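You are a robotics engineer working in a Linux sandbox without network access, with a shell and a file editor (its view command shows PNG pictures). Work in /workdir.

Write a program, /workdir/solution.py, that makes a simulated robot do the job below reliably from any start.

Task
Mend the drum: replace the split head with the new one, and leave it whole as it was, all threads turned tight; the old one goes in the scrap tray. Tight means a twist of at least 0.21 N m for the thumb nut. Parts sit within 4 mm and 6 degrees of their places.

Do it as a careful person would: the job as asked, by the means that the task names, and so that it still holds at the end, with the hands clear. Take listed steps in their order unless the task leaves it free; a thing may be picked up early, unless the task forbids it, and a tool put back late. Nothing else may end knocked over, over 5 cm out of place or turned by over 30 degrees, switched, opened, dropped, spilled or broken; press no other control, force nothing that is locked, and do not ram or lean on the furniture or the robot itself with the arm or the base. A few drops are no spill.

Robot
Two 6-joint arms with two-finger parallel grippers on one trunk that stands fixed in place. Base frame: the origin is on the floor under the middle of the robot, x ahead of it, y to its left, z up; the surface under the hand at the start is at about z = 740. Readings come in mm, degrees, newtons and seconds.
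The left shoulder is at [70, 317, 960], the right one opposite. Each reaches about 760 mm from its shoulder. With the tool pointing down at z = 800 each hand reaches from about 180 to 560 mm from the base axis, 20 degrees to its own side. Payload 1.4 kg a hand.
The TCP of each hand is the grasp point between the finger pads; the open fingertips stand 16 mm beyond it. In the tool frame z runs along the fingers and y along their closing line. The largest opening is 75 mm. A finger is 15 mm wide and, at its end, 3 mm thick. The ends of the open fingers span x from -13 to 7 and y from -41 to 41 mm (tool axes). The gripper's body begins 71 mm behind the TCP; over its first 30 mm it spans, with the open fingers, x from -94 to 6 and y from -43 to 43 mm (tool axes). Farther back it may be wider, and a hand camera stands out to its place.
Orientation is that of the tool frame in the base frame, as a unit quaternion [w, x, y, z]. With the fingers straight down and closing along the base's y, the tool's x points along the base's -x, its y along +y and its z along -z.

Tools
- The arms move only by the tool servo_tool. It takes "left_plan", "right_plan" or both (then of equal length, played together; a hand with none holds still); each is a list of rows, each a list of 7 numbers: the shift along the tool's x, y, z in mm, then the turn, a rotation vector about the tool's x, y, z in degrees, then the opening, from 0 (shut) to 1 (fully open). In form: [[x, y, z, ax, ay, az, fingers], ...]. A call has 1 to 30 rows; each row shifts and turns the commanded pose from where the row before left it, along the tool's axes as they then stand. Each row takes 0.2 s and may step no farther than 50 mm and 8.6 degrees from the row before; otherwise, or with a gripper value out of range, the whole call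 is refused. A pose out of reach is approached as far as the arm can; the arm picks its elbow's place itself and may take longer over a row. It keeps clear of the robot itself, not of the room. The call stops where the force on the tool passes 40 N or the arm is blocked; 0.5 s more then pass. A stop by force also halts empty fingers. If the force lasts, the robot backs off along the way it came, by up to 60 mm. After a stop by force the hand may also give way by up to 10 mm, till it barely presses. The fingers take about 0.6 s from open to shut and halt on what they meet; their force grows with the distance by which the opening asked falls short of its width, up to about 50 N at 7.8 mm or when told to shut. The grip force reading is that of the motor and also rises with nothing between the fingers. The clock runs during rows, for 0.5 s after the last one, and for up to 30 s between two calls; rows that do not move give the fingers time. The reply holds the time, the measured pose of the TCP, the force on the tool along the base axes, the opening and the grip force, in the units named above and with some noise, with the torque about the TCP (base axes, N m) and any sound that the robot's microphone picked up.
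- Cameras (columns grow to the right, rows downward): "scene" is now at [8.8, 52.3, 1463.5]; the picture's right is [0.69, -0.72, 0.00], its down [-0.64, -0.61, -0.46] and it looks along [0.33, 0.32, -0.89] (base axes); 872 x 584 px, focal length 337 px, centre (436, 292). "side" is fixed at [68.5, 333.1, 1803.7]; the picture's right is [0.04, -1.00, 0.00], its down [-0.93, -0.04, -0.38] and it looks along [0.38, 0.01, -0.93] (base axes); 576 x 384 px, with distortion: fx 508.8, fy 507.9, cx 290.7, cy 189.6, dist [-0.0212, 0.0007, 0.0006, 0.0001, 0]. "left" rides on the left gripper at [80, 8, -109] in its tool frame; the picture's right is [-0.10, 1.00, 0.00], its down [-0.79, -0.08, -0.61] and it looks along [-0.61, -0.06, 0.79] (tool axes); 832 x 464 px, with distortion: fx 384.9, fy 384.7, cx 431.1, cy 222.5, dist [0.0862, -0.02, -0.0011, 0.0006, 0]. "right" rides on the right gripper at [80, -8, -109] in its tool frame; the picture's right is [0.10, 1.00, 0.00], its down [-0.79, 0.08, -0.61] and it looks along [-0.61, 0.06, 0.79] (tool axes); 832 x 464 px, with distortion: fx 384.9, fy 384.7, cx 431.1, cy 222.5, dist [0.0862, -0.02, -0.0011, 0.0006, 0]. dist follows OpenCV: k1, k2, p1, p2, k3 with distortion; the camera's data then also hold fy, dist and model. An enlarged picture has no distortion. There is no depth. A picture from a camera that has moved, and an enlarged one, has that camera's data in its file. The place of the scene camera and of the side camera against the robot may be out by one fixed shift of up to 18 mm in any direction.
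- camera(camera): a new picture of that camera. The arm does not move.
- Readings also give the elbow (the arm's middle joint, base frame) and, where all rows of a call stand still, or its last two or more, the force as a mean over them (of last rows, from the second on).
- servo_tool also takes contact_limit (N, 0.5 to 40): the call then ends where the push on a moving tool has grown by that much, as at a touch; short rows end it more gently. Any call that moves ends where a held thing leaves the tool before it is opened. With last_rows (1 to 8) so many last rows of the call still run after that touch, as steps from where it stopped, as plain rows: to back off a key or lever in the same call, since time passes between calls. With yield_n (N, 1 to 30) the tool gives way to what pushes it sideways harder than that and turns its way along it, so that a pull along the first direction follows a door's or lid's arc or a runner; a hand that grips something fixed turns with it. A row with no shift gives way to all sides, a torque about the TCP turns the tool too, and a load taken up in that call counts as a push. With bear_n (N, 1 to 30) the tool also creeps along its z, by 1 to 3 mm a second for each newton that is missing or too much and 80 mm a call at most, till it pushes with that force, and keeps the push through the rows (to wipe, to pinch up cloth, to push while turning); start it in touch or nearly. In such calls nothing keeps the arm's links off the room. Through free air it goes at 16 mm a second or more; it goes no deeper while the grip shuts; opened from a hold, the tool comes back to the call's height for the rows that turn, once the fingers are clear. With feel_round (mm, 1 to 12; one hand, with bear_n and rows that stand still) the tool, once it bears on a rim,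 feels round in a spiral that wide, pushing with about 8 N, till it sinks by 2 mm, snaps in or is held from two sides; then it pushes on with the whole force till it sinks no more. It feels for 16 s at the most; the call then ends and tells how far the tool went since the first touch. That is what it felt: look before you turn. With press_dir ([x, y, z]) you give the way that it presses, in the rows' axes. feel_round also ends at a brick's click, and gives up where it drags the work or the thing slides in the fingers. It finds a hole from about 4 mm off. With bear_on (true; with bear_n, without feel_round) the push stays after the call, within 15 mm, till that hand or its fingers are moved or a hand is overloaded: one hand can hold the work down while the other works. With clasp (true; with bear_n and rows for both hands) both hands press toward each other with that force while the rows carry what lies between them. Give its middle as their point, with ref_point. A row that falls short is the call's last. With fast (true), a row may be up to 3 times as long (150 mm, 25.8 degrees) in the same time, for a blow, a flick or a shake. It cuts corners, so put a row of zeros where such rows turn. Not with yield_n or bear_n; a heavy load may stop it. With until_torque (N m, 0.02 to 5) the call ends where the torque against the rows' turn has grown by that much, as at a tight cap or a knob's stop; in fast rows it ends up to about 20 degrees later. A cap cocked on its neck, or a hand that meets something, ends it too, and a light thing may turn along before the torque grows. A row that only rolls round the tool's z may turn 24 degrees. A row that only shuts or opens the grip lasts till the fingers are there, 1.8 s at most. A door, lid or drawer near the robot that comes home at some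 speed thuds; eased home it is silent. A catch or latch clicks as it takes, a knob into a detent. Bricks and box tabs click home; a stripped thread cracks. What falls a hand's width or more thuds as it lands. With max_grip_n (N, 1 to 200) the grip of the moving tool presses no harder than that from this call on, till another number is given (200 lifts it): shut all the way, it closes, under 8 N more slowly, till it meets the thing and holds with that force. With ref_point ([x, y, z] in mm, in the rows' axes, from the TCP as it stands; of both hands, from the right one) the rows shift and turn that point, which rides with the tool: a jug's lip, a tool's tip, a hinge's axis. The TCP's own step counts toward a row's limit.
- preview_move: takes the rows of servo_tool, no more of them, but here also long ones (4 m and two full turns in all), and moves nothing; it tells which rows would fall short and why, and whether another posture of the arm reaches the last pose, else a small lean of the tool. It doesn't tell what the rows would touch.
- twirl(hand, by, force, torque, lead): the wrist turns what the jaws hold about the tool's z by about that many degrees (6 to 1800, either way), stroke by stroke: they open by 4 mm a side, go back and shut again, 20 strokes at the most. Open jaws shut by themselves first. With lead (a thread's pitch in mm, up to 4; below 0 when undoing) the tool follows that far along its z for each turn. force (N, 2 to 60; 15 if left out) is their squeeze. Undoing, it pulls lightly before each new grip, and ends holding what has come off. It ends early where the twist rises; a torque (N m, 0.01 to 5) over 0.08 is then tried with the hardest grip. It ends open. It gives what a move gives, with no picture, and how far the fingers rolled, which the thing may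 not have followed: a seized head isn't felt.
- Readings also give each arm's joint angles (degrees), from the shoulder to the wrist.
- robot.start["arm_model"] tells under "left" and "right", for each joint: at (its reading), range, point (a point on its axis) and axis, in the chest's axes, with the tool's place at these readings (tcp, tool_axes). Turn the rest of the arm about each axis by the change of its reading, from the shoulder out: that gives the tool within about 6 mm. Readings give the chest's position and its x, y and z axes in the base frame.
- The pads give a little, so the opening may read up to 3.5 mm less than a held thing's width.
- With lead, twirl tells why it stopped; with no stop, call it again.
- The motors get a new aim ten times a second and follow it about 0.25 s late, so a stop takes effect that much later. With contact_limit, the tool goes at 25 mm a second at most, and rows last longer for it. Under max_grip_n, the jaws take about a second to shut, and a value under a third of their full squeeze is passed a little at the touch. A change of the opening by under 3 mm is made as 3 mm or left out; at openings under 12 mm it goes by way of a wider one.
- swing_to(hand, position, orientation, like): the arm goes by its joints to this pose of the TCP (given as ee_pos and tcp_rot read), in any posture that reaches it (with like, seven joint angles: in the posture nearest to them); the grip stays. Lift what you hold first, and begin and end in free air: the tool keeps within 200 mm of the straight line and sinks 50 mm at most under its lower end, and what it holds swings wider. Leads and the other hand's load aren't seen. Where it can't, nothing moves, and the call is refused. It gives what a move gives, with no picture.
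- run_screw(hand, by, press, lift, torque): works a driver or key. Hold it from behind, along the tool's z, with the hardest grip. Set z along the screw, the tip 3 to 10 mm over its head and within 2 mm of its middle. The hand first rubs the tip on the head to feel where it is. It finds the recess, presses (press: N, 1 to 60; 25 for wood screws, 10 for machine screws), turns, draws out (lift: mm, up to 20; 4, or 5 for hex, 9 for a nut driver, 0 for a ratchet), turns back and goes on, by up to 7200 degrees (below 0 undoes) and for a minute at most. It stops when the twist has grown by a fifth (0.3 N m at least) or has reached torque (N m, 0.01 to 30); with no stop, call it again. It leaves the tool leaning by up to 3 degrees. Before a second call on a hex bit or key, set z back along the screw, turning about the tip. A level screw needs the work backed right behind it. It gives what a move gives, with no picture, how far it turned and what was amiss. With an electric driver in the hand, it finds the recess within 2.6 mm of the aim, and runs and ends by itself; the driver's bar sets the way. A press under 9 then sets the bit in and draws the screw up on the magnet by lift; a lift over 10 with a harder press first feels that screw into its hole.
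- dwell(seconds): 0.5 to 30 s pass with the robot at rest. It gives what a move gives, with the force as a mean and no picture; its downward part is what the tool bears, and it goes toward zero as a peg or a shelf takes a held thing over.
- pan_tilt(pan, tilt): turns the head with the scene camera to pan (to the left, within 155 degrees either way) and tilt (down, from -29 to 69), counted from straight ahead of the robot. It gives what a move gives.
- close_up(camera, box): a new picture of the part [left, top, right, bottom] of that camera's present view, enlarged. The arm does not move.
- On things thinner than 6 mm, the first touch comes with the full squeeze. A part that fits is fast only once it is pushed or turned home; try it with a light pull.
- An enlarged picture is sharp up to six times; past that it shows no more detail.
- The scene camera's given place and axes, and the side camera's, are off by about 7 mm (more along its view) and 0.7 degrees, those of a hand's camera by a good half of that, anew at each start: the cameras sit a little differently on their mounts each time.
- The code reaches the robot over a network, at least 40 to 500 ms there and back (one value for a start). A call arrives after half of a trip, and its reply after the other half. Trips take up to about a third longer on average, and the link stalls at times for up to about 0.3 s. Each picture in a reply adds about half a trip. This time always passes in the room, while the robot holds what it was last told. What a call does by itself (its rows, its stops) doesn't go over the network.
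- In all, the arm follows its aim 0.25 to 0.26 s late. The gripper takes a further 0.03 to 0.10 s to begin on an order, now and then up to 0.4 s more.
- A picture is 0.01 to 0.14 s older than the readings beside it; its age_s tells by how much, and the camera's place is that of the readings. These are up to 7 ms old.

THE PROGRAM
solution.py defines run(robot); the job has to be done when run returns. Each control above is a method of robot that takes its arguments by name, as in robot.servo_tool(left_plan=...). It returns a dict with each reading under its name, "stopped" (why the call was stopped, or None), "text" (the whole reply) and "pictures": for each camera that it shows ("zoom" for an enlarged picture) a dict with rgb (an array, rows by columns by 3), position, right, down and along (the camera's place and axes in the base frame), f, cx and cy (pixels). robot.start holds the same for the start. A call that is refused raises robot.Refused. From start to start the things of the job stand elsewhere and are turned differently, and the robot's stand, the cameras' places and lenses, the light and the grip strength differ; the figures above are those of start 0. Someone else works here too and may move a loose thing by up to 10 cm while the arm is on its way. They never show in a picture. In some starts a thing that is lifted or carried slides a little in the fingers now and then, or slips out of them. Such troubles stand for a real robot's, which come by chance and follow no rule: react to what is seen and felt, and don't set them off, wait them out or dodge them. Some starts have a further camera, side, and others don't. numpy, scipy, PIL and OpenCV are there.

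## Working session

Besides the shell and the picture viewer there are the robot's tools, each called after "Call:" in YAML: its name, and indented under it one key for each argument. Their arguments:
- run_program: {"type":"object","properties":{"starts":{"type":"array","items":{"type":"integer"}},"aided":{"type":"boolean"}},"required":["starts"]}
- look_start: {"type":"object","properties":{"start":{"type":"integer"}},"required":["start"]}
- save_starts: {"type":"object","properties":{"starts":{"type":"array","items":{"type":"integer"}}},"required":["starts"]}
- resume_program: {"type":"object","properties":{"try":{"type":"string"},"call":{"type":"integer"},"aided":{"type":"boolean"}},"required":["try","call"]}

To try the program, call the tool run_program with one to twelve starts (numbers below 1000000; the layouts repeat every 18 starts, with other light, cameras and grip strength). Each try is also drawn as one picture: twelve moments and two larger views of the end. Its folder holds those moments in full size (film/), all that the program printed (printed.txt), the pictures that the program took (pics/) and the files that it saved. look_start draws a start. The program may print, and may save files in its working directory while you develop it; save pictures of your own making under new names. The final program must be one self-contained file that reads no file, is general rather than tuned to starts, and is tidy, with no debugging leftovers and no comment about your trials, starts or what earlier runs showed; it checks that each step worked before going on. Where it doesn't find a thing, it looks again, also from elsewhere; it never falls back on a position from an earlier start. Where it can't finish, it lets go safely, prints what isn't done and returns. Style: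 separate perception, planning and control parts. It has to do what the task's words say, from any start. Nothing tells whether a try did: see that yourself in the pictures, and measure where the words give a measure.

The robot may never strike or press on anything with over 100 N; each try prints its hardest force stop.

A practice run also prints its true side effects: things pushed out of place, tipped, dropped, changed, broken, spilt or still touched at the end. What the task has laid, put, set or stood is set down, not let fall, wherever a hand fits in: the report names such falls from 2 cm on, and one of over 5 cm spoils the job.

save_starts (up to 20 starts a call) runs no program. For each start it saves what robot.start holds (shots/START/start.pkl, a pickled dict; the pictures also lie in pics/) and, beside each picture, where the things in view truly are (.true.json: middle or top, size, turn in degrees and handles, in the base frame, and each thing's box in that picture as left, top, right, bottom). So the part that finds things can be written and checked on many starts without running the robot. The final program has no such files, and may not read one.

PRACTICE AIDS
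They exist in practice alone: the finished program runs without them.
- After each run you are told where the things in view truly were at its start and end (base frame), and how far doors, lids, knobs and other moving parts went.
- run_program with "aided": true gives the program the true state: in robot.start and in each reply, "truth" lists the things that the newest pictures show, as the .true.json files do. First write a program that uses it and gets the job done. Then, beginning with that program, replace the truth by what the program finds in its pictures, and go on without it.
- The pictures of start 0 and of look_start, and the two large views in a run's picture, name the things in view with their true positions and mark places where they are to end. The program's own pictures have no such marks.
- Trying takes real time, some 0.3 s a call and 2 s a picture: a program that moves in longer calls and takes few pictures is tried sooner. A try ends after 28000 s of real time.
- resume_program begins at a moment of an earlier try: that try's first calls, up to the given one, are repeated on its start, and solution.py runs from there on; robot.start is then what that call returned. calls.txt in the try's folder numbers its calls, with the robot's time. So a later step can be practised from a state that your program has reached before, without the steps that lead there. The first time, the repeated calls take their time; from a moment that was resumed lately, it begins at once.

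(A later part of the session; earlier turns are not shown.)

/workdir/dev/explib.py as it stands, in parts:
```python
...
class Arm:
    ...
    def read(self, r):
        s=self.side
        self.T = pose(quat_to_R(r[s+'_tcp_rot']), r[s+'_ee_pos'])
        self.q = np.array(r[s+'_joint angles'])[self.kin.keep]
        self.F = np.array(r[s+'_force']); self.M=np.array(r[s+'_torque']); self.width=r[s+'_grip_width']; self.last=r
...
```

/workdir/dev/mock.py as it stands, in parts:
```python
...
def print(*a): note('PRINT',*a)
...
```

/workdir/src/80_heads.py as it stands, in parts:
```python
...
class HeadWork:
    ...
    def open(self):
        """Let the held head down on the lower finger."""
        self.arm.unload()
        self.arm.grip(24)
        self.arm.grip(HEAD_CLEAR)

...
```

View /workdir/view/a.png

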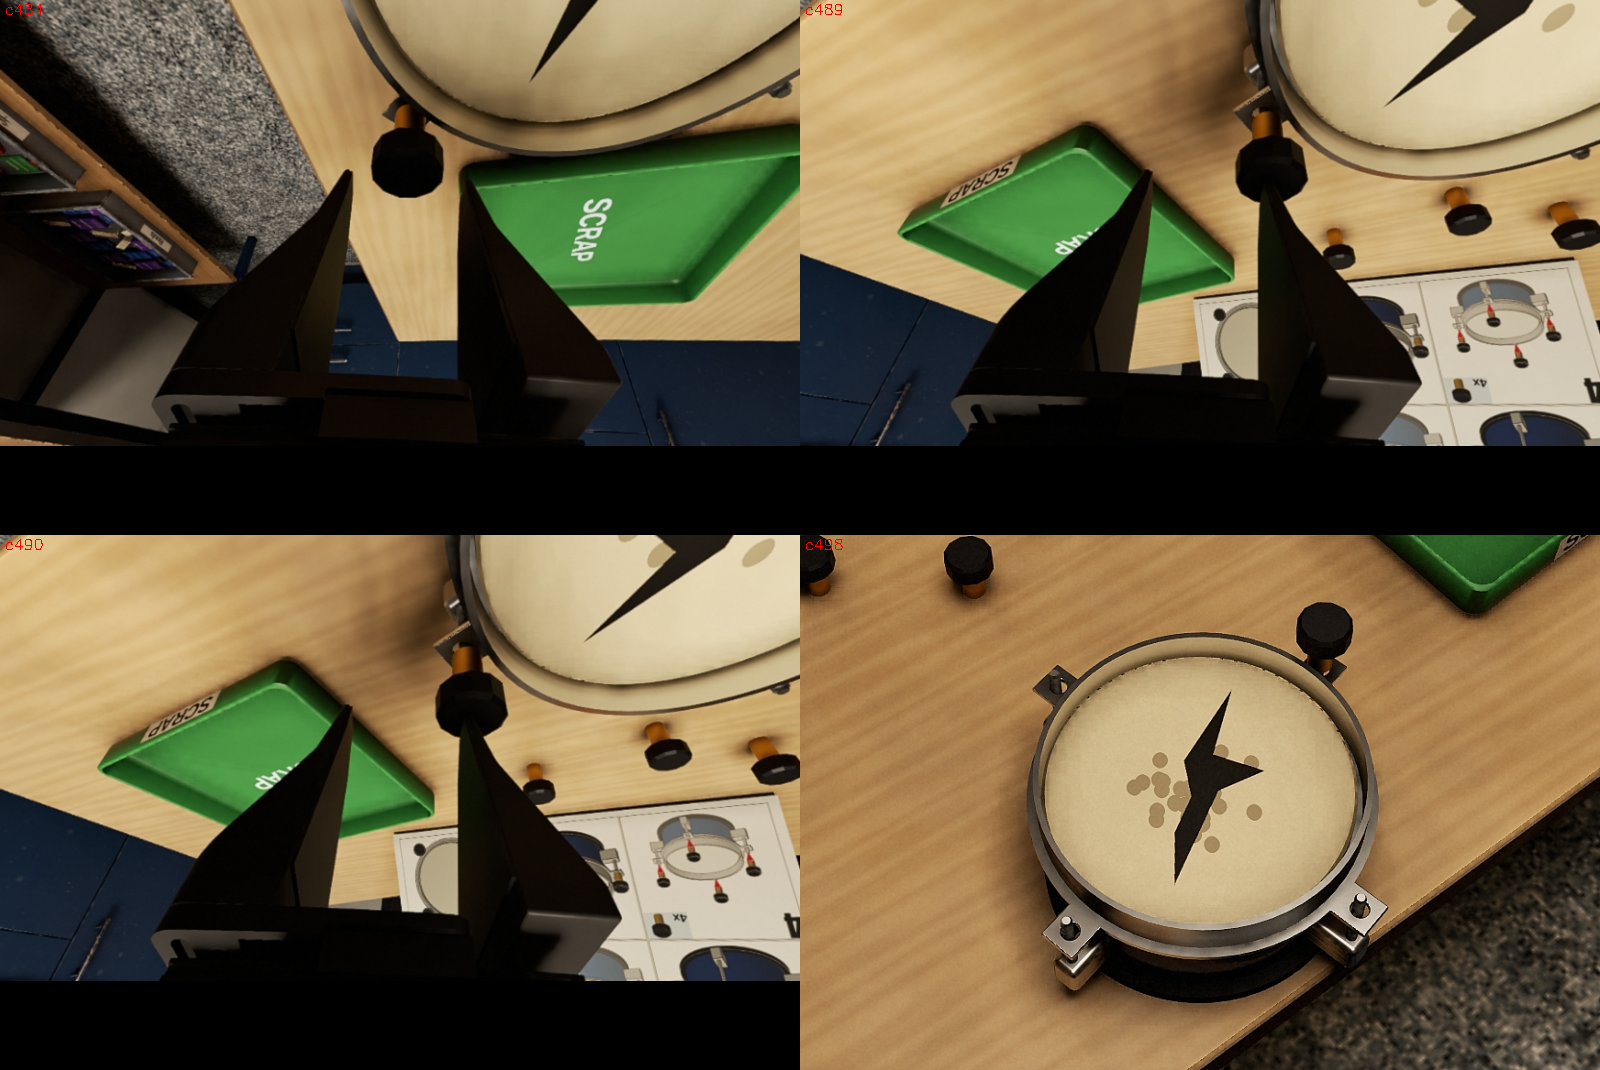

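View /workdir/view/b.png

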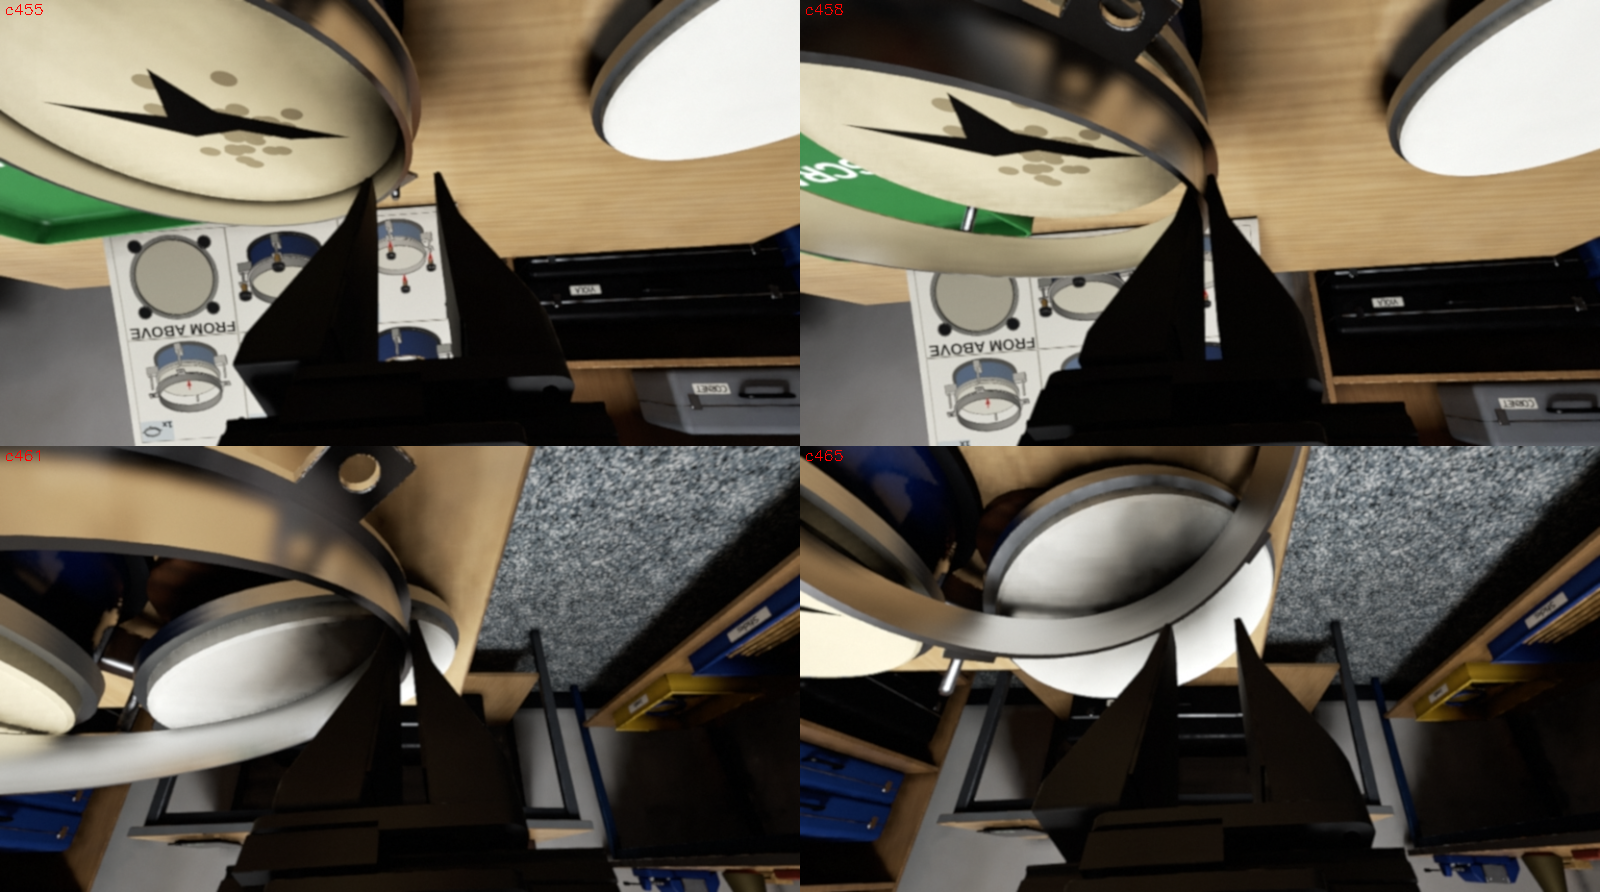

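```bash
cd /workdir && cat > /tmp/last.py <<'EOF'
import glob,re
for f in sorted(glob.glob('runs/02[03]_*/notes.txt')):
    t=open(f).read().split('CHECKPOINT 2')[0]
    for blk in t.split('\nNUT ')[1:]:
        head=blk.split('\n')[0].split()
        S=re.findall(r'stroke (\S+) -> (\S+) .*end miss \[(.*?)\] w (\S+) Mz (\S+)',blk)
        out=[]
        for a,u,m,w,mz in S[-4:]:
            m=[float(x) for x in m.split()]; out.append('%4.0f>%s m%4.1f z%4.1f Mz%5s'%(float(a),u,(m[0]**2+m[1]**2)**.5,m[2],mz))
        L=re.findall(r'lift \[(.*?)\]',blk)
        print(f[5:16],head[0],head[1][0],'%3s'%head[2],' | '.join(out[1:]),[l.split()[-1] for l in L])
EOF
python3 /tmp/last.py
```

```text
020_start1/ 0 l  36  120>6.63 m 2.7 z-3.1 Mz-0.06 |   81>6.85 m 3.3 z-2.5 Mz-0.05 |   30>6.58 m 2.8 z-3.0 Mz-0.09 ['9.1']
020_start1/ 1 l   0  210>6.42 m 1.5 z 0.5 Mz-0.03 |  156>6.85 m 0.1 z-0.6 Mz-0.07 |   29>6.58 m 0.3 z 0.2 Mz-0.02 ['9.87']
020_start1/ 2 l   0  210>6.42 m 1.6 z 0.2 Mz-0.02 |  153>6.85 m 1.3 z 1.0 Mz-0.02 |   30>6.58 m 0.7 z-0.2 Mz-0.03 ['10.18']
020_start1/ 3 r   0  210>6.41 m 2.1 z-0.0 Mz-0.07 |  159>6.85 m 3.1 z 1.5 Mz-0.03 |   30>6.58 m 0.9 z-0.0 Mz-0.07 ['7.09']
020_start2/ 0 l   0  210>6.42 m 1.0 z-0.4 Mz-0.02 |  155>6.85 m 1.9 z-0.6 Mz-0.05 |   30>6.58 m 1.1 z-0.2 Mz-0.03 ['11.62']
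020_start2/ 1 l   0  210>6.39 m 1.6 z 0.6 Mz-0.04 |  165>6.85 m 2.3 z-0.0 Mz-0.04 |   30>6.58 m 1.3 z 1.3 Mz-0.03 ['10.16']
020_start2/ 3 l  36  100>6.65 m 3.5 z-0.8 Mz-0.05 |   72>6.85 m 3.1 z 0.2 Mz-0.05 |   29>6.58 m 2.8 z 0.4 Mz-0.02 ['9.98']
020_start2/ 2 r  24  165>6.41 m 2.3 z 0.4 Mz-0.04 |  158>6.85 m 1.4 z 1.5 Mz-0.06 |   30>6.58 m 0.1 z 0.0 Mz-0.07 ['10.64']
020_start4/ 0 r  24  145>6.43 m 0.3 z-0.6 Mz-0.02 |  145>6.84 m 2.1 z-2.7 Mz-0.04 |   30>6.58 m 0.8 z 0.2 Mz-0.03 ['7.75']
020_start4/ 3 r   0  210>6.40 m 2.3 z-0.1 Mz-0.03 |  162>6.85 m 2.7 z 0.9 Mz-0.03 |   30>6.58 m 1.2 z 0.3 Mz-0.05 ['9.11']
020_start4/ 1 l   0  210>6.40 m 3.7 z 0.8 Mz-0.04 |  160>6.85 m 1.5 z 0.8 Mz-0.04 |   30>6.58 m 1.4 z-0.1 Mz-0.06 ['12.9']
020_start4/ 2 l   0  210>6.41 m 2.9 z 0.3 Mz-0.05 |  159>6.85 m 1.9 z 0.3 Mz-0.08 |   30>6.58 m 2.8 z-0.1 Mz  0.0 ['12.78']
020_start5/ 0 r   8  210>6.42 m 1.8 z 1.6 Mz-0.04 |  156>6.85 m 2.7 z 0.2 Mz-0.04 |   30>6.58 m 0.7 z 1.0 Mz-0.06 ['8.']
020_start5/ 3 r   0  210>6.40 m 1.3 z 0.5 Mz-0.06 |  160>6.85 m 0.4 z 1.5 Mz-0.04 |   30>6.58 m 1.3 z 0.3 Mz-0.03 ['9.81']
020_start5/ 1 l   0  210>6.41 m 0.5 z 0.4 Mz-0.05 |  158>6.85 m 0.5 z 1.5 Mz-0.05 |   29>6.58 m 1.1 z 1.3 Mz-0.09 ['11.19']
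020_start5/ 2 l   0  210>6.42 m 1.8 z 0.1 Mz-0.02 |  155>6.85 m 0.7 z 0.3 Mz-0.08 |   30>6.58 m 1.2 z-0.1 Mz-0.07 ['7.9']
023_start36 0 l   0  210>6.41 m 1.3 z 0.8 Mz-0.04 |  160>6.85 m 2.1 z 0.7 Mz-0.01 |   30>6.58 m 1.8 z 0.7 Mz-0.02 ['11.31']
023_start36 1 l   0  210>6.41 m 1.8 z 1.2 Mz-0.03 |  158>6.85 m 0.6 z 0.8 Mz-0.01 |   30>6.58 m 0.8 z 0.4 Mz-0.04 ['9.68']
023_start36 2 l   0  210>6.42 m 0.8 z 0.2 Mz-0.05 |  157>6.85 m 0.4 z 0.7 Mz-0.04 |   30>6.58 m 0.5 z-0.8 Mz  0.0 ['10.91']
023_start36 3 l   0  210>6.40 m 1.0 z 1.9 Mz-0.02 |  162>6.85 m 2.3 z 1.3 Mz-0.06 |   30>6.58 m 3.9 z 1.2 Mz-0.01 ['8.12']
023_start38 0 l  36   90>6.72 m 0.3 z-1.7 Mz-0.07 |   60>6.89 m 1.6 z-2.0 Mz-0.07 |   30>6.58 m 1.3 z-2.1 Mz-0.08 ['6.47']
023_start38 1 l   0  210>6.41 m 0.8 z-0.3 Mz-0.07 |  158>6.85 m 1.2 z-0.7 Mz-0.05 |   30>6.58 m 1.0 z 0.6 Mz-0.01 ['13.5']
023_start38 2 l   0  210>6.41 m 0.8 z-0.5 Mz  0.0 |  159>6.85 m 1.2 z-0.3 Mz-0.02 |   30>6.58 m 0.8 z-0.1 Mz-0.02 ['9.48']
023_start38 3 r  16  170>6.60 m 1.3 z-1.1 Mz-0.03 |   86>6.84 m28.8 z 2.5 Mz-0.71 |   30>6.58 m 6.3 z 0.2 Mz-0.03 []
023_start39 0 l   0  210>6.41 m 1.0 z 0.4 Mz-0.05 |  160>6.85 m 0.2 z-0.6 Mz-0.03 |   30>6.58 m 1.3 z-0.6 Mz-0.03 ['12.78']
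023_start39 1 l   0  210>6.41 m 1.5 z 2.4 Mz-0.04 |  160>6.85 m 0.7 z-0.4 Mz-0.05 |   30>6.58 m 1.8 z 0.0 Mz-0.04 ['10.73']
023_start39 3 l  36  130>6.52 m 0.3 z-0.2 Mz-0.06 |  120>6.85 m 1.4 z-1.4 Mz-0.06 |   30>6.58 m 1.8 z-0.2 Mz-0.07 ['6.21']
023_start39 2 r   0  210>6.40 m 0.6 z-0.2 Mz-0.03 |  162>6.85 m 1.3 z-1.0 Mz-0.06 |   30>6.58 m 0.9 z 0.1 Mz-0.02 ['11.35']
023_start41 0 r   8  210>6.42 m 1.6 z 3.1 Mz-0.02 |  156>6.85 m 3.0 z 0.9 Mz-0.05 |   30>6.58 m 0.7 z-0.2 Mz-0.04 ['5.21']
023_start41 3 r   0  210>6.41 m 0.8 z 0.5 Mz-0.02 |  159>6.85 m 0.8 z 0.8 Mz-0.05 |   30>6.58 m 1.2 z 0.6 Mz-0.04 ['10.1']
023_start41 1 l   0  210>6.41 m 1.0 z 0.4 Mz-0.04 |  158>6.85 m 0.9 z 1.7 Mz-0.06 |   30>6.58 m 1.3 z 0.6 Mz-0.01 ['9.22']
023_start41 2 l   0  210>6.41 m 2.2 z 0.1 Mz-0.02 |  158>6.85 m 1.0 z-0.3 Mz-0.05 |   30>6.58 m 0.9 z-0.1 Mz-0.03 ['8.6']
023_start42 0 r  16  150>6.67 m 1.6 z-1.0 Mz-0.07 |   64>6.85 m 2.3 z 1.7 Mz-0.08 |   30>6.58 m 0.7 z-2.2 Mz-0.05 ['10.73']
023_start42 3 r   0  210>6.41 m 1.9 z-0.5 Mz-0.04 |  160>6.85 m 1.4 z 0.5 Mz-0.06 |   29>6.58 m 0.2 z-0.7 Mz-0.05 ['9.25']
023_start42 1 l   0  210>6.41 m 1.2 z 0.8 Mz-0.01 |  158>6.85 m 1.0 z-0.1 Mz-0.05 |   30>6.58 m 2.8 z-1.4 Mz-0.02 ['10.85']
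023_start42 2 l   0  210>6.41 m 1.5 z 0.1 Mz-0.04 |  160>6.85 m 1.3 z-0.6 Mz-0.05 |   30>6.58 m 2.4 z-0.8 Mz-0.06 ['11.31']
023_start43 0 l   0  211>6.42 m 1.2 z 0.8 Mz-0.03 |  156>6.85 m 2.0 z 0.1 Mz-0.03 |   30>6.58 m 0.3 z 0.3 Mz-0.03 ['9.88']
023_start43 1 l   0  210>6.41 m 1.6 z 0.2 Mz-0.03 |  158>6.85 m 0.6 z-0.2 Mz-0.06 |   30>6.58 m 2.5 z 1.9 Mz-0.07 ['10.4']
023_start43 3 l  36  120>6.64 m 1.3 z-1.0 Mz-0.07 |   77>6.85 m 1.4 z-1.6 Mz-0.07 |   30>6.58 m 1.6 z-1.2 Mz-0.07 ['9.45']
023_start43 2 r   0  210>6.42 m 1.2 z-0.6 Mz-0.07 |  155>6.85 m 1.5 z-0.7 Mz-0.03 |   30>6.58 m 1.3 z-0.6 Mz-0.05 ['9.19']
023_start44 0 l  36  130>6.47 m 1.6 z-2.1 Mz-0.05 |  131>6.84 m18.6 z 8.6 Mz-0.18 |   28>6.58 m 0.5 z 1.1 Mz -0.5 ['9.62']
023_start44 1 l   0  210>6.39 m 1.5 z 0.0 Mz-0.01 |  164>6.85 m 0.9 z-0.1 Mz-0.05 |   30>6.58 m 2.3 z 0.3 Mz-0.02 ['9.72']
023_start44 2 l   0  210>6.41 m 2.3 z 0.1 Mz-0.02 |  160>6.85 m 1.5 z 0.9 Mz-0.03 |   30>6.58 m 0.8 z 0.6 Mz-0.06 ['11.7']
023_start44 3 r   0  210>6.42 m 1.6 z-0.5 Mz-0.01 |  155>6.85 m 0.4 z-0.2 Mz-0.02 |   30>6.58 m 0.5 z 0.1 Mz-0.01 ['10.6']
023_start46 0 l   0  210>6.42 m 1.9 z 0.3 Mz-0.01 |  156>6.85 m 1.8 z 0.8 Mz-0.05 |   29>6.58 m 0.5 z 0.5 Mz-0.02 ['9.17']
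023_start46 1 l   0  210>6.42 m 0.5 z 0.7 Mz-0.06 |  153>6.85 m 0.2 z 1.2 Mz-0.03 |   30>6.58 m 0.7 z 0.6 Mz-0.05 ['9.91']
023_start46 2 r   0  210>6.42 m 0.8 z-0.0 Mz-0.03 |  154>6.85 m 2.9 z 0.5 Mz-0.05 |   30>6.58 m 0.6 z-1.3 Mz-0.01 ['10.3']
023_start46 3 r  36  120>3.32 m 2.1 z-0.9 Mz-0.04 |  119>3.65 m 3.8 z-0.6 Mz-0.03 |  120>3.98 m 2.7 z-1.7 Mz-0.07 []
023_start46 3 r  36  120>6.63 m 0.7 z-0.9 Mz-0.02 |   77>6.85 m 2.0 z-1.7 Mz-0.06 |   30>6.58 m 0.3 z-1.1 Mz-0.07 ['7.48']
023_start47 0 l  36  140>3.49 m 5.2 z 0.4 Mz-0.08 |  140>3.88 m 3.7 z-0.8 Mz-0.12 |  139>4.27 m 2.6 z-2.7 Mz-0.09 []
023_start47 0 l  36  130>6.80 m 6.2 z-1.2 Mz-0.02 |   59>6.96 m 4.3 z-4.0 Mz-0.09 |   30>6.58 m 1.2 z-0.0 Mz-0.13 ['11.5']
023_start47 1 l   0  210>6.44 m 1.6 z-0.2 Mz-0.04 |  147>6.85 m 2.8 z-0.9 Mz-0.06 |   30>6.58 m 2.0 z 0.1 Mz-0.04 ['10.94']
023_start47 2 l   0  210>6.42 m 1.6 z 0.9 Mz-0.04 |  154>6.85 m 1.0 z-0.1 Mz-0.05 |   30>6.58 m 0.4 z 1.5 Mz-0.06 ['9.54']
023_start47 3 r   0  210>6.42 m 1.5 z 0.3 Mz-0.05 |  155>6.85 m 0.5 z-0.6 Mz-0.07 |   30>6.58 m 0.8 z-0.2 Mz-0.01 ['8.79']
023_start49 0 l   0  210>6.42 m 1.3 z 0.4 Mz-0.02 |  156>6.85 m 0.9 z 0.5 Mz-0.05 |   30>6.58 m 1.6 z 0.1 Mz-0.01 ['8.18']
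023_start49 1 l   0  210>6.42 m 1.6 z 0.1 Mz-0.03 |  154>6.85 m 0.6 z 0.5 Mz-0.05 |   30>6.58 m 1.1 z-0.4 Mz-0.09 ['9.38']
023_start49 3 l  36  120>6.64 m 2.3 z-0.5 Mz-0.03 |   75>6.85 m 3.3 z-1.3 Mz-0.05 |   30>6.58 m 1.9 z-0.0 Mz-0.09 ['5.79']
023_start49 2 r   0  210>6.42 m 2.3 z 0.4 Mz-0.03 |  156>6.85 m 0.8 z-0.1 Mz  0.0 |   30>6.58 m 0.5 z 1.2 Mz-0.02 ['10.32']
023_start50 0 l  36  120>6.64 m 2.2 z-3.2 Mz-0.03 |   75>6.85 m 1.1 z-1.3 Mz-0.05 |   30>6.58 m 2.7 z-3.0 Mz-0.04 ['13.84']
023_start50 1 l   0  210>6.41 m 2.0 z 0.6 Mz-0.03 |  159>6.85 m 2.7 z 0.2 Mz-0.05 |   30>6.58 m 2.3 z 1.3 Mz-0.01 ['7.79']
023_start50 2 l   0  210>6.41 m 2.1 z 0.6 Mz-0.03 |  159>6.85 m 1.2 z 0.3 Mz-0.05 |   30>6.58 m 1.5 z 1.0 Mz 0.02 ['6.85']
023_start50 3 r   0  211>6.43 m 1.1 z 0.3 Mz-0.03 |  152>6.85 m 1.5 z-0.0 Mz-0.03 |   30>6.58 m 0.6 z 0.5 Mz-0.03 ['10.76']
023_start53 0 r   8  210>6.42 m 4.2 z 0.6 Mz-0.07 |  156>6.85 m 1.2 z 3.4 Mz-0.08 |   30>6.58 m 2.6 z-1.3 Mz-0.06 ['6.85']
023_start53 2 r   0  210>6.41 m 0.4 z-0.1 Mz-0.03 |  158>6.85 m 1.1 z 0.5 Mz-0.04 |   30>6.58 m 0.2 z-0.2 Mz-0.05 ['10.31']
023_start53 3 r   0  210>6.41 m 0.8 z 0.1 Mz-0.05 |  158>6.85 m 0.9 z-0.2 Mz-0.02 |   30>6.58 m 0.3 z-0.9 Mz-0.04 ['10.84']
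023_start53 1 l   0  210>6.41 m 1.5 z 0.6 Mz-0.02 |  156>6.85 m 0.6 z 0.8 Mz-0.05 |   30>6.58 m 0.6 z 0.1 Mz-0.02 ['8.64']
```

```bash
cd /workdir && wc -l src/*.py dev/lib4.py && cat build.sh && cat src/00_geometry.py
```

```text
   189 src/00_geometry.py
   296 src/10_edges.py
   224 src/20_shapes.py
   182 src/25_scene.py
    59 src/27_fallen.py
   120 src/30_estimate.py
   300 src/40_world.py
   339 src/45_plans.py
   265 src/50_arm.py
   181 src/60_eyes.py
   193 src/65_crew.py
   285 src/70_nuts.py
    86 src/75_hoop.py
   126 src/80_heads.py
   175 src/90_job.py
    90 dev/lib4.py
  3110 total
#!/bin/bash
# usage: build.sh [dev files...]
cd /workdir; cat src/*.py "$@" > solution.py; python3 -c "import ast;ast.parse(open('solution.py').read())"
"""Replaces the split head of a small drum.

The scene camera finds the parts; the hands' cameras measure them again before every grip and, in doing so,
calibrate the arms. The thumb nuts and the hoop come off and are set down on the table, the split head goes in
the scrap tray, and the drum is put together with the new head and tightened crosswise.
"""

import collections
import copy
import itertools

import cv2
import numpy as np
from scipy.spatial.transform import Rotation

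# ======================================================================================
# Geometry (mm and degrees; poses are 4 x 4 matrices)
# ======================================================================================

UP = np.array([0.0, 0.0, 1.0])


def unit(v):
    v = np.asarray(v, float)
    return v / np.linalg.norm(v)


def rotvec(v):
    return cv2.Rodrigues(np.radians(np.asarray(v, float)))[0]


def logrot(R):
    return Rotation.from_matrix(R).as_rotvec(degrees=True)


def ortho(R):
    u, _, vt = np.linalg.svd(R)
    return u @ vt


def pose(R, p):
    T = np.eye(4)
    T[:3, :3], T[:3, 3] = R, p
    return T


def shift(x=0.0, y=0.0, z=0.0):
    return pose(np.eye(3), (x, y, z))


def turn(x=0.0, y=0.0, z=0.0):
    return pose(rotvec((x, y, z)), 0)


def upright(x, y, z, yaw=0.0):
    return pose(rotvec((0, 0, yaw)), (x, y, z))


def inv(T):
    return pose(T[:3, :3].T, -T[:3, :3].T @ T[:3, 3])


def apply(T, P):
    return np.asarray(P, float) @ T[:3, :3].T + T[:3, 3]


def twist(x):
    return pose(rotvec(x[3:6]), x[:3])


def untwist(T):
    return np.r_[T[:3, 3], logrot(T[:3, :3])]


def between(A, B, share):
    return A @ twist(share * untwist(inv(A) @ B))


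def gentle_shares(count):
    """Shares of a way for so many rows, of which the first and the last are half as long."""
    speed = np.minimum(np.minimum(np.arange(count), np.arange(count)[::-1]) + 1, 2.0)
    return np.cumsum(speed) / speed.sum()


def heading(v):
    return np.degrees(np.arctan2(v[1], v[0]))


def direction(yaw):
    return np.array([np.cos(np.radians(yaw)), np.sin(np.radians(yaw)), 0.0])


def wrap(angle, period=360.0):
    return (angle + period / 2) % period - period / 2


def tilt_of(T):
    return np.degrees(np.arccos(np.clip(T[2, 2], -1, 1)))


def levelled(T, z):
    return upright(T[0, 3], T[1, 3], z, heading(T[:, 0]))


def flat_distance(a, b):
    return float(np.hypot(a[0] - b[0], a[1] - b[1]))


def tool_turn(azimuth, lean=0.0, roll=0.0):
    """Fingers down with the camera on the side away from azimuth; lean tips the fingers toward azimuth."""
    return turn(z=azimuth) @ turn(y=-lean) @ turn(y=180) @ turn(z=roll)


def axis_rot(axis, angle):
    """Rotation matrices about a coordinate axis for an array of angles in radians."""
    angle = np.asarray(angle, float)
    R = np.zeros(angle.shape + (3, 3))
    i, j = (axis + 1) % 3, (axis + 2) % 3
    R[..., axis, axis] = 1
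    R[..., i, i] = R[..., j, j] = np.cos(angle)
    R[..., j, i] = np.sin(angle)
    R[..., i, j] = -np.sin(angle)
    return R


class Kinematics:
    """Closed-form kinematics of one arm: a turntable, three parallel joints and a two-joint wrist.
    Joint values count from the posture with the upper arm upright and the hand pointing straight ahead."""

    ZERO = np.array([0, 0, 90, 0, 90, 0.0])

    def __init__(self, start, side):
        model = start["arm_model"][side]
        moving = [i for i, (lo, hi) in enumerate(model["range"]) if hi > lo]
        chest = np.array(start["chest position"])
        T, points, axes = np.eye(4), [], []
        for i, zero in zip(moving, self.ZERO):
            point, axis = np.array(model["point"][i]) + chest, unit(model["axis"][i])
            points.append(apply(T, point))
            axes.append(T[:3, :3] @ axis)
            R = rotvec(axis * (zero - model["at"][i]))
            T = T @ pose(R, point - R @ point)
        tcp = apply(T, np.array(model["tcp"]) + chest)
        sign = np.sign([axes[i][k] for i, k in enumerate((2, 1, 1, 1, 2, 0))])
        ends = (np.array(model["range"])[moving] - self.ZERO[:, None]) * sign[:, None]
        self.lo, self.hi = ends.min(1), ends.max(1)
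        plane = np.array([1.0, 0, 1])
        wrist = np.array([points[4][0], points[0][1], points[3][2]])
        self.base = np.array([points[0][0], points[0][1], points[1][2]])
        self.links = [(b - a) * plane for a, b in zip([self.base, *points[1:4]], [*points[1:4], wrist])]
        self.tool = pose(rotvec((0, 90, 0)), (tcp - wrist) * plane)

    def frames(self, q):
        """Shoulder, elbow, first wrist joint and wrist centre, and the tool's pose, for rows of joint values."""
        a = np.radians(q)
        table = axis_rot(2, a[..., 0])
        points, p = [], self.base
        for i, link in enumerate(self.links):
            R = table @ axis_rot(1, a[..., 1:i + 1].sum(-1))
            p = p + R @ link
            points.append(p)
        T = np.zeros(a.shape[:-1] + (4, 4))
        T[..., :3, :3], T[..., :3, 3], T[..., 3, 3] = R @ axis_rot(2, a[..., 4]) @ axis_rot(0, a[..., 5]), p, 1
        return points, T @ self.tool

    def forward(self, q):
        return self.frames(q)[1]

    def inverse(self, T):
        """Elbow-up joint values for tool poses; not a number where the wrist is out of reach."""
        W = T @ inv(self.tool)
        p = W[..., :3, 3] - self.base
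        q0 = np.arctan2(p[..., 1], p[..., 0])
        R = axis_rot(2, -q0) @ W[..., :3, :3]
        pitch = np.arctan2(-R[..., 2, 0], R[..., 0, 0])
        q4 = np.arcsin(np.clip(R[..., 1, 0], -1, 1))
        q5 = np.arctan2(-R[..., 1, 2], R[..., 1, 1])
        shoulder, upper, fore, hand = (complex(link[0], -link[2]) for link in self.links)
        goal = np.hypot(p[..., 0], p[..., 1]) - 1j * p[..., 2] - shoulder - hand * np.exp(1j * pitch)
        cos = (np.abs(goal) ** 2 - abs(upper) ** 2 - abs(fore) ** 2) / (2 * abs(upper) * abs(fore))
        bend = np.arccos(np.where(np.abs(cos) <= 1, cos, np.nan))
        q2 = bend - np.angle(fore / upper)
        q1 = np.angle(goal / upper) - np.angle(abs(upper) + abs(fore) * np.exp(1j * bend))
        return wrap(np.degrees(np.stack([q0, q1, q2, pitch - q1 - q2, q4, q5], -1)))

    def margin(self, q):
        """Degrees to the nearest joint limit or to the stretched elbow; negative if out of reach."""
        room = np.minimum(np.minimum(q - self.lo, self.hi - q).min(-1), q[..., 2] + 62)
        return np.where(np.isnan(room), -90.0, room)
```

```bash
cd /workdir && cat src/20_shapes.py
```

```text
# ======================================================================================
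# Perception: the shapes of the parts
# ======================================================================================

TABLE = 740.0
PLATE = np.array([(-60, -410, 870), (152, 410, 895.0)])  # corners of the robot's shoulder plate
ROD_CIRCLE, ROD_TOP = 99.0, 86.0
HEAD_SEAT, HOOP_SEAT, NUT_SEAT = 60.8, 68.8, 71.8       # undersides of the parts above the table
SHELL_RADIUS, SHELL_TOP = 76.0, 74.8
HEAD_RADIUS, HEAD_HEIGHT = 84.5, 16.0
HOOP_WALL, HOOP_HEIGHT, EAR_REACH = 82.6, 24.0, 109.0
NUT_HEIGHT, KNOB_RADIUS, KNOB_FOOT = 37.2, 14.1, 23.3
THREAD = 6.5                                            # mm, and so turns, from a nut's seat to where it comes free
NEW_HEAD_LEVEL = 31.0                                   # underside of the new head on its rest
TRAY_HALF, TRAY_FLOOR, TRAY_HEIGHT = 115.0, 4.0, 30.0
LEAFLET_HEIGHT = 270.0
RIM, FLANGE, EAR, KNOB, BARREL, FILM, RING, ROD, LUG, SHELL = range(10)
QUARTERS = [turn(z=90 * i) for i in range(4)]
RING_TILTS = {0: 1, 8: 6, 16: 12, 24: 16, 32: 20, 40: 24}   # ways to lie: a tilt, and in how many directions it is tried


class Group:
    """Shapes that move as one; the muted ones only hide the others."""

    def __init__(self, parts, muted=()):
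        self.parts, self.muted = list(parts), list(muted)

    def edges(self, eye):
        return np.vstack([moved_rows(T, shape.edges(apply(inv(T), eye))) for shape, T in self.parts])

    def hides(self, P, eye):
        hidden = np.zeros(len(P), bool)
        for shape, T in self.parts + self.muted:
            hidden |= shape.hides(apply(inv(T), P), apply(inv(T), eye))
        return hidden


class Nut:
    """Thumb nut; the origin is the middle of the barrel's open end."""

    radius, height = KNOB_RADIUS, NUT_HEIGHT
    rim = np.vstack([circle(r, z, 12)[:, :3] for r, z in ((6.6, 0), (KNOB_RADIUS, KNOB_FOOT), (KNOB_RADIUS, NUT_HEIGHT - 1))])
    tilts, spins = {0: 1, 45: 8, 85: 16, 130: 8, 180: 1}, (0,)
    likely, sure = 0.36, 0.52   # shares of its edges that must match: where it is expected, and anywhere else

    def edges(self, eye):
        r = KNOB_RADIUS
        knob = [(r - 1, KNOB_FOOT), (r, KNOB_FOOT + 1), (r, NUT_HEIGHT - 2.1), (r - 2.1, NUT_HEIGHT)]
        barrel = outline([(6.6, 0), (6.6, KNOB_FOOT)], eye, 0.8, tag=BARREL, ends=(True, False))
        apart = ~behind_cylinder(barrel[:, :3], eye, r + 1, KNOB_FOOT - 0.5, NUT_HEIGHT)
        return np.vstack([outline(knob, eye, 1.5, dark=1, tag=KNOB), barrel[apart]])

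    def hides(self, P, eye):
        return (behind_cylinder(P, eye, 13.2, KNOB_FOOT + 0.5, NUT_HEIGHT - 1.5)
                | behind_cylinder(P, eye, 6.2, 0.3, KNOB_FOOT))


class RodTip:
    """The end of a rod that stands out over the hoop; the origin is the middle of its flat top."""

    def edges(self, eye):
        return np.vstack([outline([(2.95, -13), (2.95, -1.1), (2, 0)], eye, 0.5, tag=ROD, ends=(False, False)),
                          circle(2, 0, 0.3, tag=ROD)])

    def hides(self, P, eye):
        return np.zeros(len(P), bool)


class Hoop:
    """Hoop with four ears; the origin is the middle of its underside."""

    radius, height = EAR_REACH - 8, HOOP_HEIGHT
    rim = np.vstack([circle(89, 0, 25)[:, :3], [EAR_REACH * direction(90 * i) for i in range(4)]])
    tilts, spins = RING_TILTS, range(0, 90, 6)
    likely, sure = 0.3, 0.35

    def __init__(self):
        ear = polyline([(89, -10, 3), (109, -10, 3), (109, 10, 3), (89, 10, 3)], tag=EAR)
        self.rows = np.vstack([circle(81.1, HOOP_HEIGHT, dark=(1, 0), tag=RIM),
                               circle(84.1, HOOP_HEIGHT, dark=(-1, 0), tag=RIM),
                               circle(89, 3, 5, tag=FLANGE), circle(89, 0, 5, tag=FLANGE),
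                               *(moved_rows(T, ear) for T in QUARTERS)])

    def edges(self, eye):
        return self.rows

    def hides(self, P, eye):
        hidden = np.zeros(len(P), bool)
        for r, z0, z1 in ((81.6, 0, 23.5), (83.6, 0, 23.5), (86, 0.4, 2.6), (88.4, 0.4, 2.6)):
            hidden |= behind_cylinder(P, eye, r, z0, z1, hollow=True)
        for T in QUARTERS:
            hidden |= behind_box(apply(T, P), apply(T, eye), (85, -9.6, 0.4), (108.6, 9.6, 2.6))
        return hidden


class Head:
    """Drum head: a film over a ring; the origin is the middle of the ring's underside."""

    radius, height, rim = HEAD_RADIUS, HEAD_HEIGHT, circle(HEAD_RADIUS, 0, 25)[:, :3]
    tilts, spins = RING_TILTS, (0,)
    likely, sure = 0.3, 0.35

    def __init__(self):
        self.rows = np.vstack([circle(78.9, HEAD_HEIGHT, dark=(1, -1), tag=FILM),
                               circle(HEAD_RADIUS, 8, 4, tag=RING), circle(HEAD_RADIUS, 0, 4, tag=RING)])

    def edges(self, eye):
        return self.rows

    def hides(self, P, eye):
        return behind_cylinder(P, eye, 78.4, 1, HEAD_HEIGHT - 0.3) | behind_cylinder(P, eye, 84, 0.3, 7.7)


class Shell:
    """Drum shell with its foot, lugs and rods; the origin is on the table under its middle."""

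    radius, height = ROD_CIRCLE + KNOB_RADIUS, NUT_SEAT + NUT_HEIGHT

    def edges(self, eye):
        rows = [circle(84, 0, 5, dark=(-1, 0), tag=SHELL)]
        for T in QUARTERS:
            at = T @ shift(ROD_CIRCLE)
            rows.append(moved_rows(at, outline([(3, 46), (3, ROD_TOP)], apply(inv(at), eye), tag=ROD, ends=(False, True))))
        return np.vstack(rows)

    def hides(self, P, eye):
        hidden = behind_cylinder(P, eye, 75.5, 0, 74.5) | behind_cylinder(P, eye, 83.5, 0.3, 5)
        for T in QUARTERS:
            hidden |= behind_box(apply(T, P), apply(T, eye), (76, -6.5, 24), (105, 6.5, 44))
        return hidden


class Tray:
    """Square tray; the origin is on the table under its middle."""

    radius, height = 1.42 * TRAY_HALF, TRAY_HEIGHT

    def __init__(self):
        def square(half, z):
            return [moved_rows(T, polyline([(half, -half, z), (half, half, z)], 5)) for T in QUARTERS]
        self.rows = np.vstack(square(TRAY_HALF, TRAY_HEIGHT) + square(TRAY_HALF, 0) + square(TRAY_HALF - 5, TRAY_FLOOR))

    def edges(self, eye):
        return self.rows

    def hides(self, P, eye):
        lo, hi = (TRAY_HALF - 4.5, 0.5 - TRAY_HALF, 0.3), (TRAY_HALF - 0.5, TRAY_HALF - 0.5, TRAY_HEIGHT - 0.5)
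        return np.any([behind_box(apply(T, P), apply(T, eye), lo, hi) for T in QUARTERS], 0)


class Fingers:
    """Both fingers at an opening, in the tool's frame."""

    SECTIONS = ((16, -5, 2.7), (1.5, -18, 5.2), (-11, -27, 7.4), (-48, -62, 22.4), (-62, -94, 22.8))  # z, -x end, thickness

    def __init__(self, width):
        self.half = width / 2

    def edges(self, eye):
        rows = []
        for s in (-1, 1):
            back = [(6, s * (self.half + t), z) for z, _, t in self.SECTIONS[:4]]
            face = [(x, s * self.half, z) for z, x in ((16, 6), (16, -5), (1.5, -18))]
            rows += [polyline(back, 1.0, dark=(0, -s, 0)), polyline(face, 1.5, dark=(0, s, 0)),
                     polyline([(6, s * self.half, 16), back[0]], 0.4, dark=(0, 0, -1), tag=1)]
        return np.vstack(rows)

    def hides(self, P, eye):
        return np.zeros(len(P), bool)

    def hulls(self):
        """Convex pieces that together hold the fingers and the gripper's body."""
        out = [np.array([(x, y, z) for x in (6, -94) for y in (-62, 62) for z in (-61, -85)], float)]
        for s in (-1, 1):
            corners = [[(x, s * (self.half + y), z) for x in (6, x0) for y in (0, t)] for z, x0, t in self.SECTIONS]
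            out += [np.array(a + b, float) for a, b in zip(corners[:-1], corners[1:])]
        return out


class Block:
    """An upright cylinder that is only kept clear of."""

    def __init__(self, radius, height):
        self.radius, self.height = radius, height


def middle_of(shape, T):
    return apply(T, shape.height / 2 * UP)


def rested(shape, T, z):
    """A part's pose, raised or lowered until its lowest point is at a height."""
    return shift(z=z - apply(T, shape.rim)[:, 2].min()) @ T


def rod_pose(i, height=0.0):
    return QUARTERS[i] @ shift(ROD_CIRCLE, 0, height)


NUT, ROD_TIP, HOOP, HEAD, BARE_SHELL, TRAY = Nut(), RodTip(), Hoop(), Head(), Shell(), Tray()
NUTS = ("first nut", "second nut", "third nut", "fourth nut")
SHAPES = {"drum": BARE_SHELL, "tray": TRAY, "old head": HEAD, "new head": HEAD, "hoop": HOOP, **dict.fromkeys(NUTS, NUT),
          "rest": Block(71, NEW_HEAD_LEVEL + HEAD_HEIGHT), "hoop's place": Block(HOOP.radius, HOOP.height)}
SEATS = {"old head": shift(z=HEAD_SEAT), "new head": shift(z=HEAD_SEAT), "hoop": shift(z=HOOP_SEAT),
         **{name: rod_pose(i, NUT_SEAT) for i, name in enumerate(NUTS)}}
AS_FOUND = {name: T for name, T in SEATS.items() if name != "new head"}


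def near_seat(name, T):
    """Whether a part with this pose in the drum's frame (None: unseen) is on its rod, on the shell or over the rods."""
    if T is None:
        return False
    off = T[:3, 3] - SEATS[name][:3, 3]
    if name in NUTS:
        return np.hypot(*off[:2]) < 5 and off[2] < THREAD + 5
    return np.linalg.norm(off) < (5 if name == "hoop" else 12) and tilt_of(T) < (3 if name == "hoop" else 8)


def drum_shape(fitted, muted=()):
    """The shell with the parts that are on it, given as their poses by name."""
    parts = [(BARE_SHELL, np.eye(4))] + [(SHAPES[name], T) for name, T in fitted.items()]
    return Group([part for part in parts if part[0] not in muted], [part for part in parts if part[0] in muted])
```

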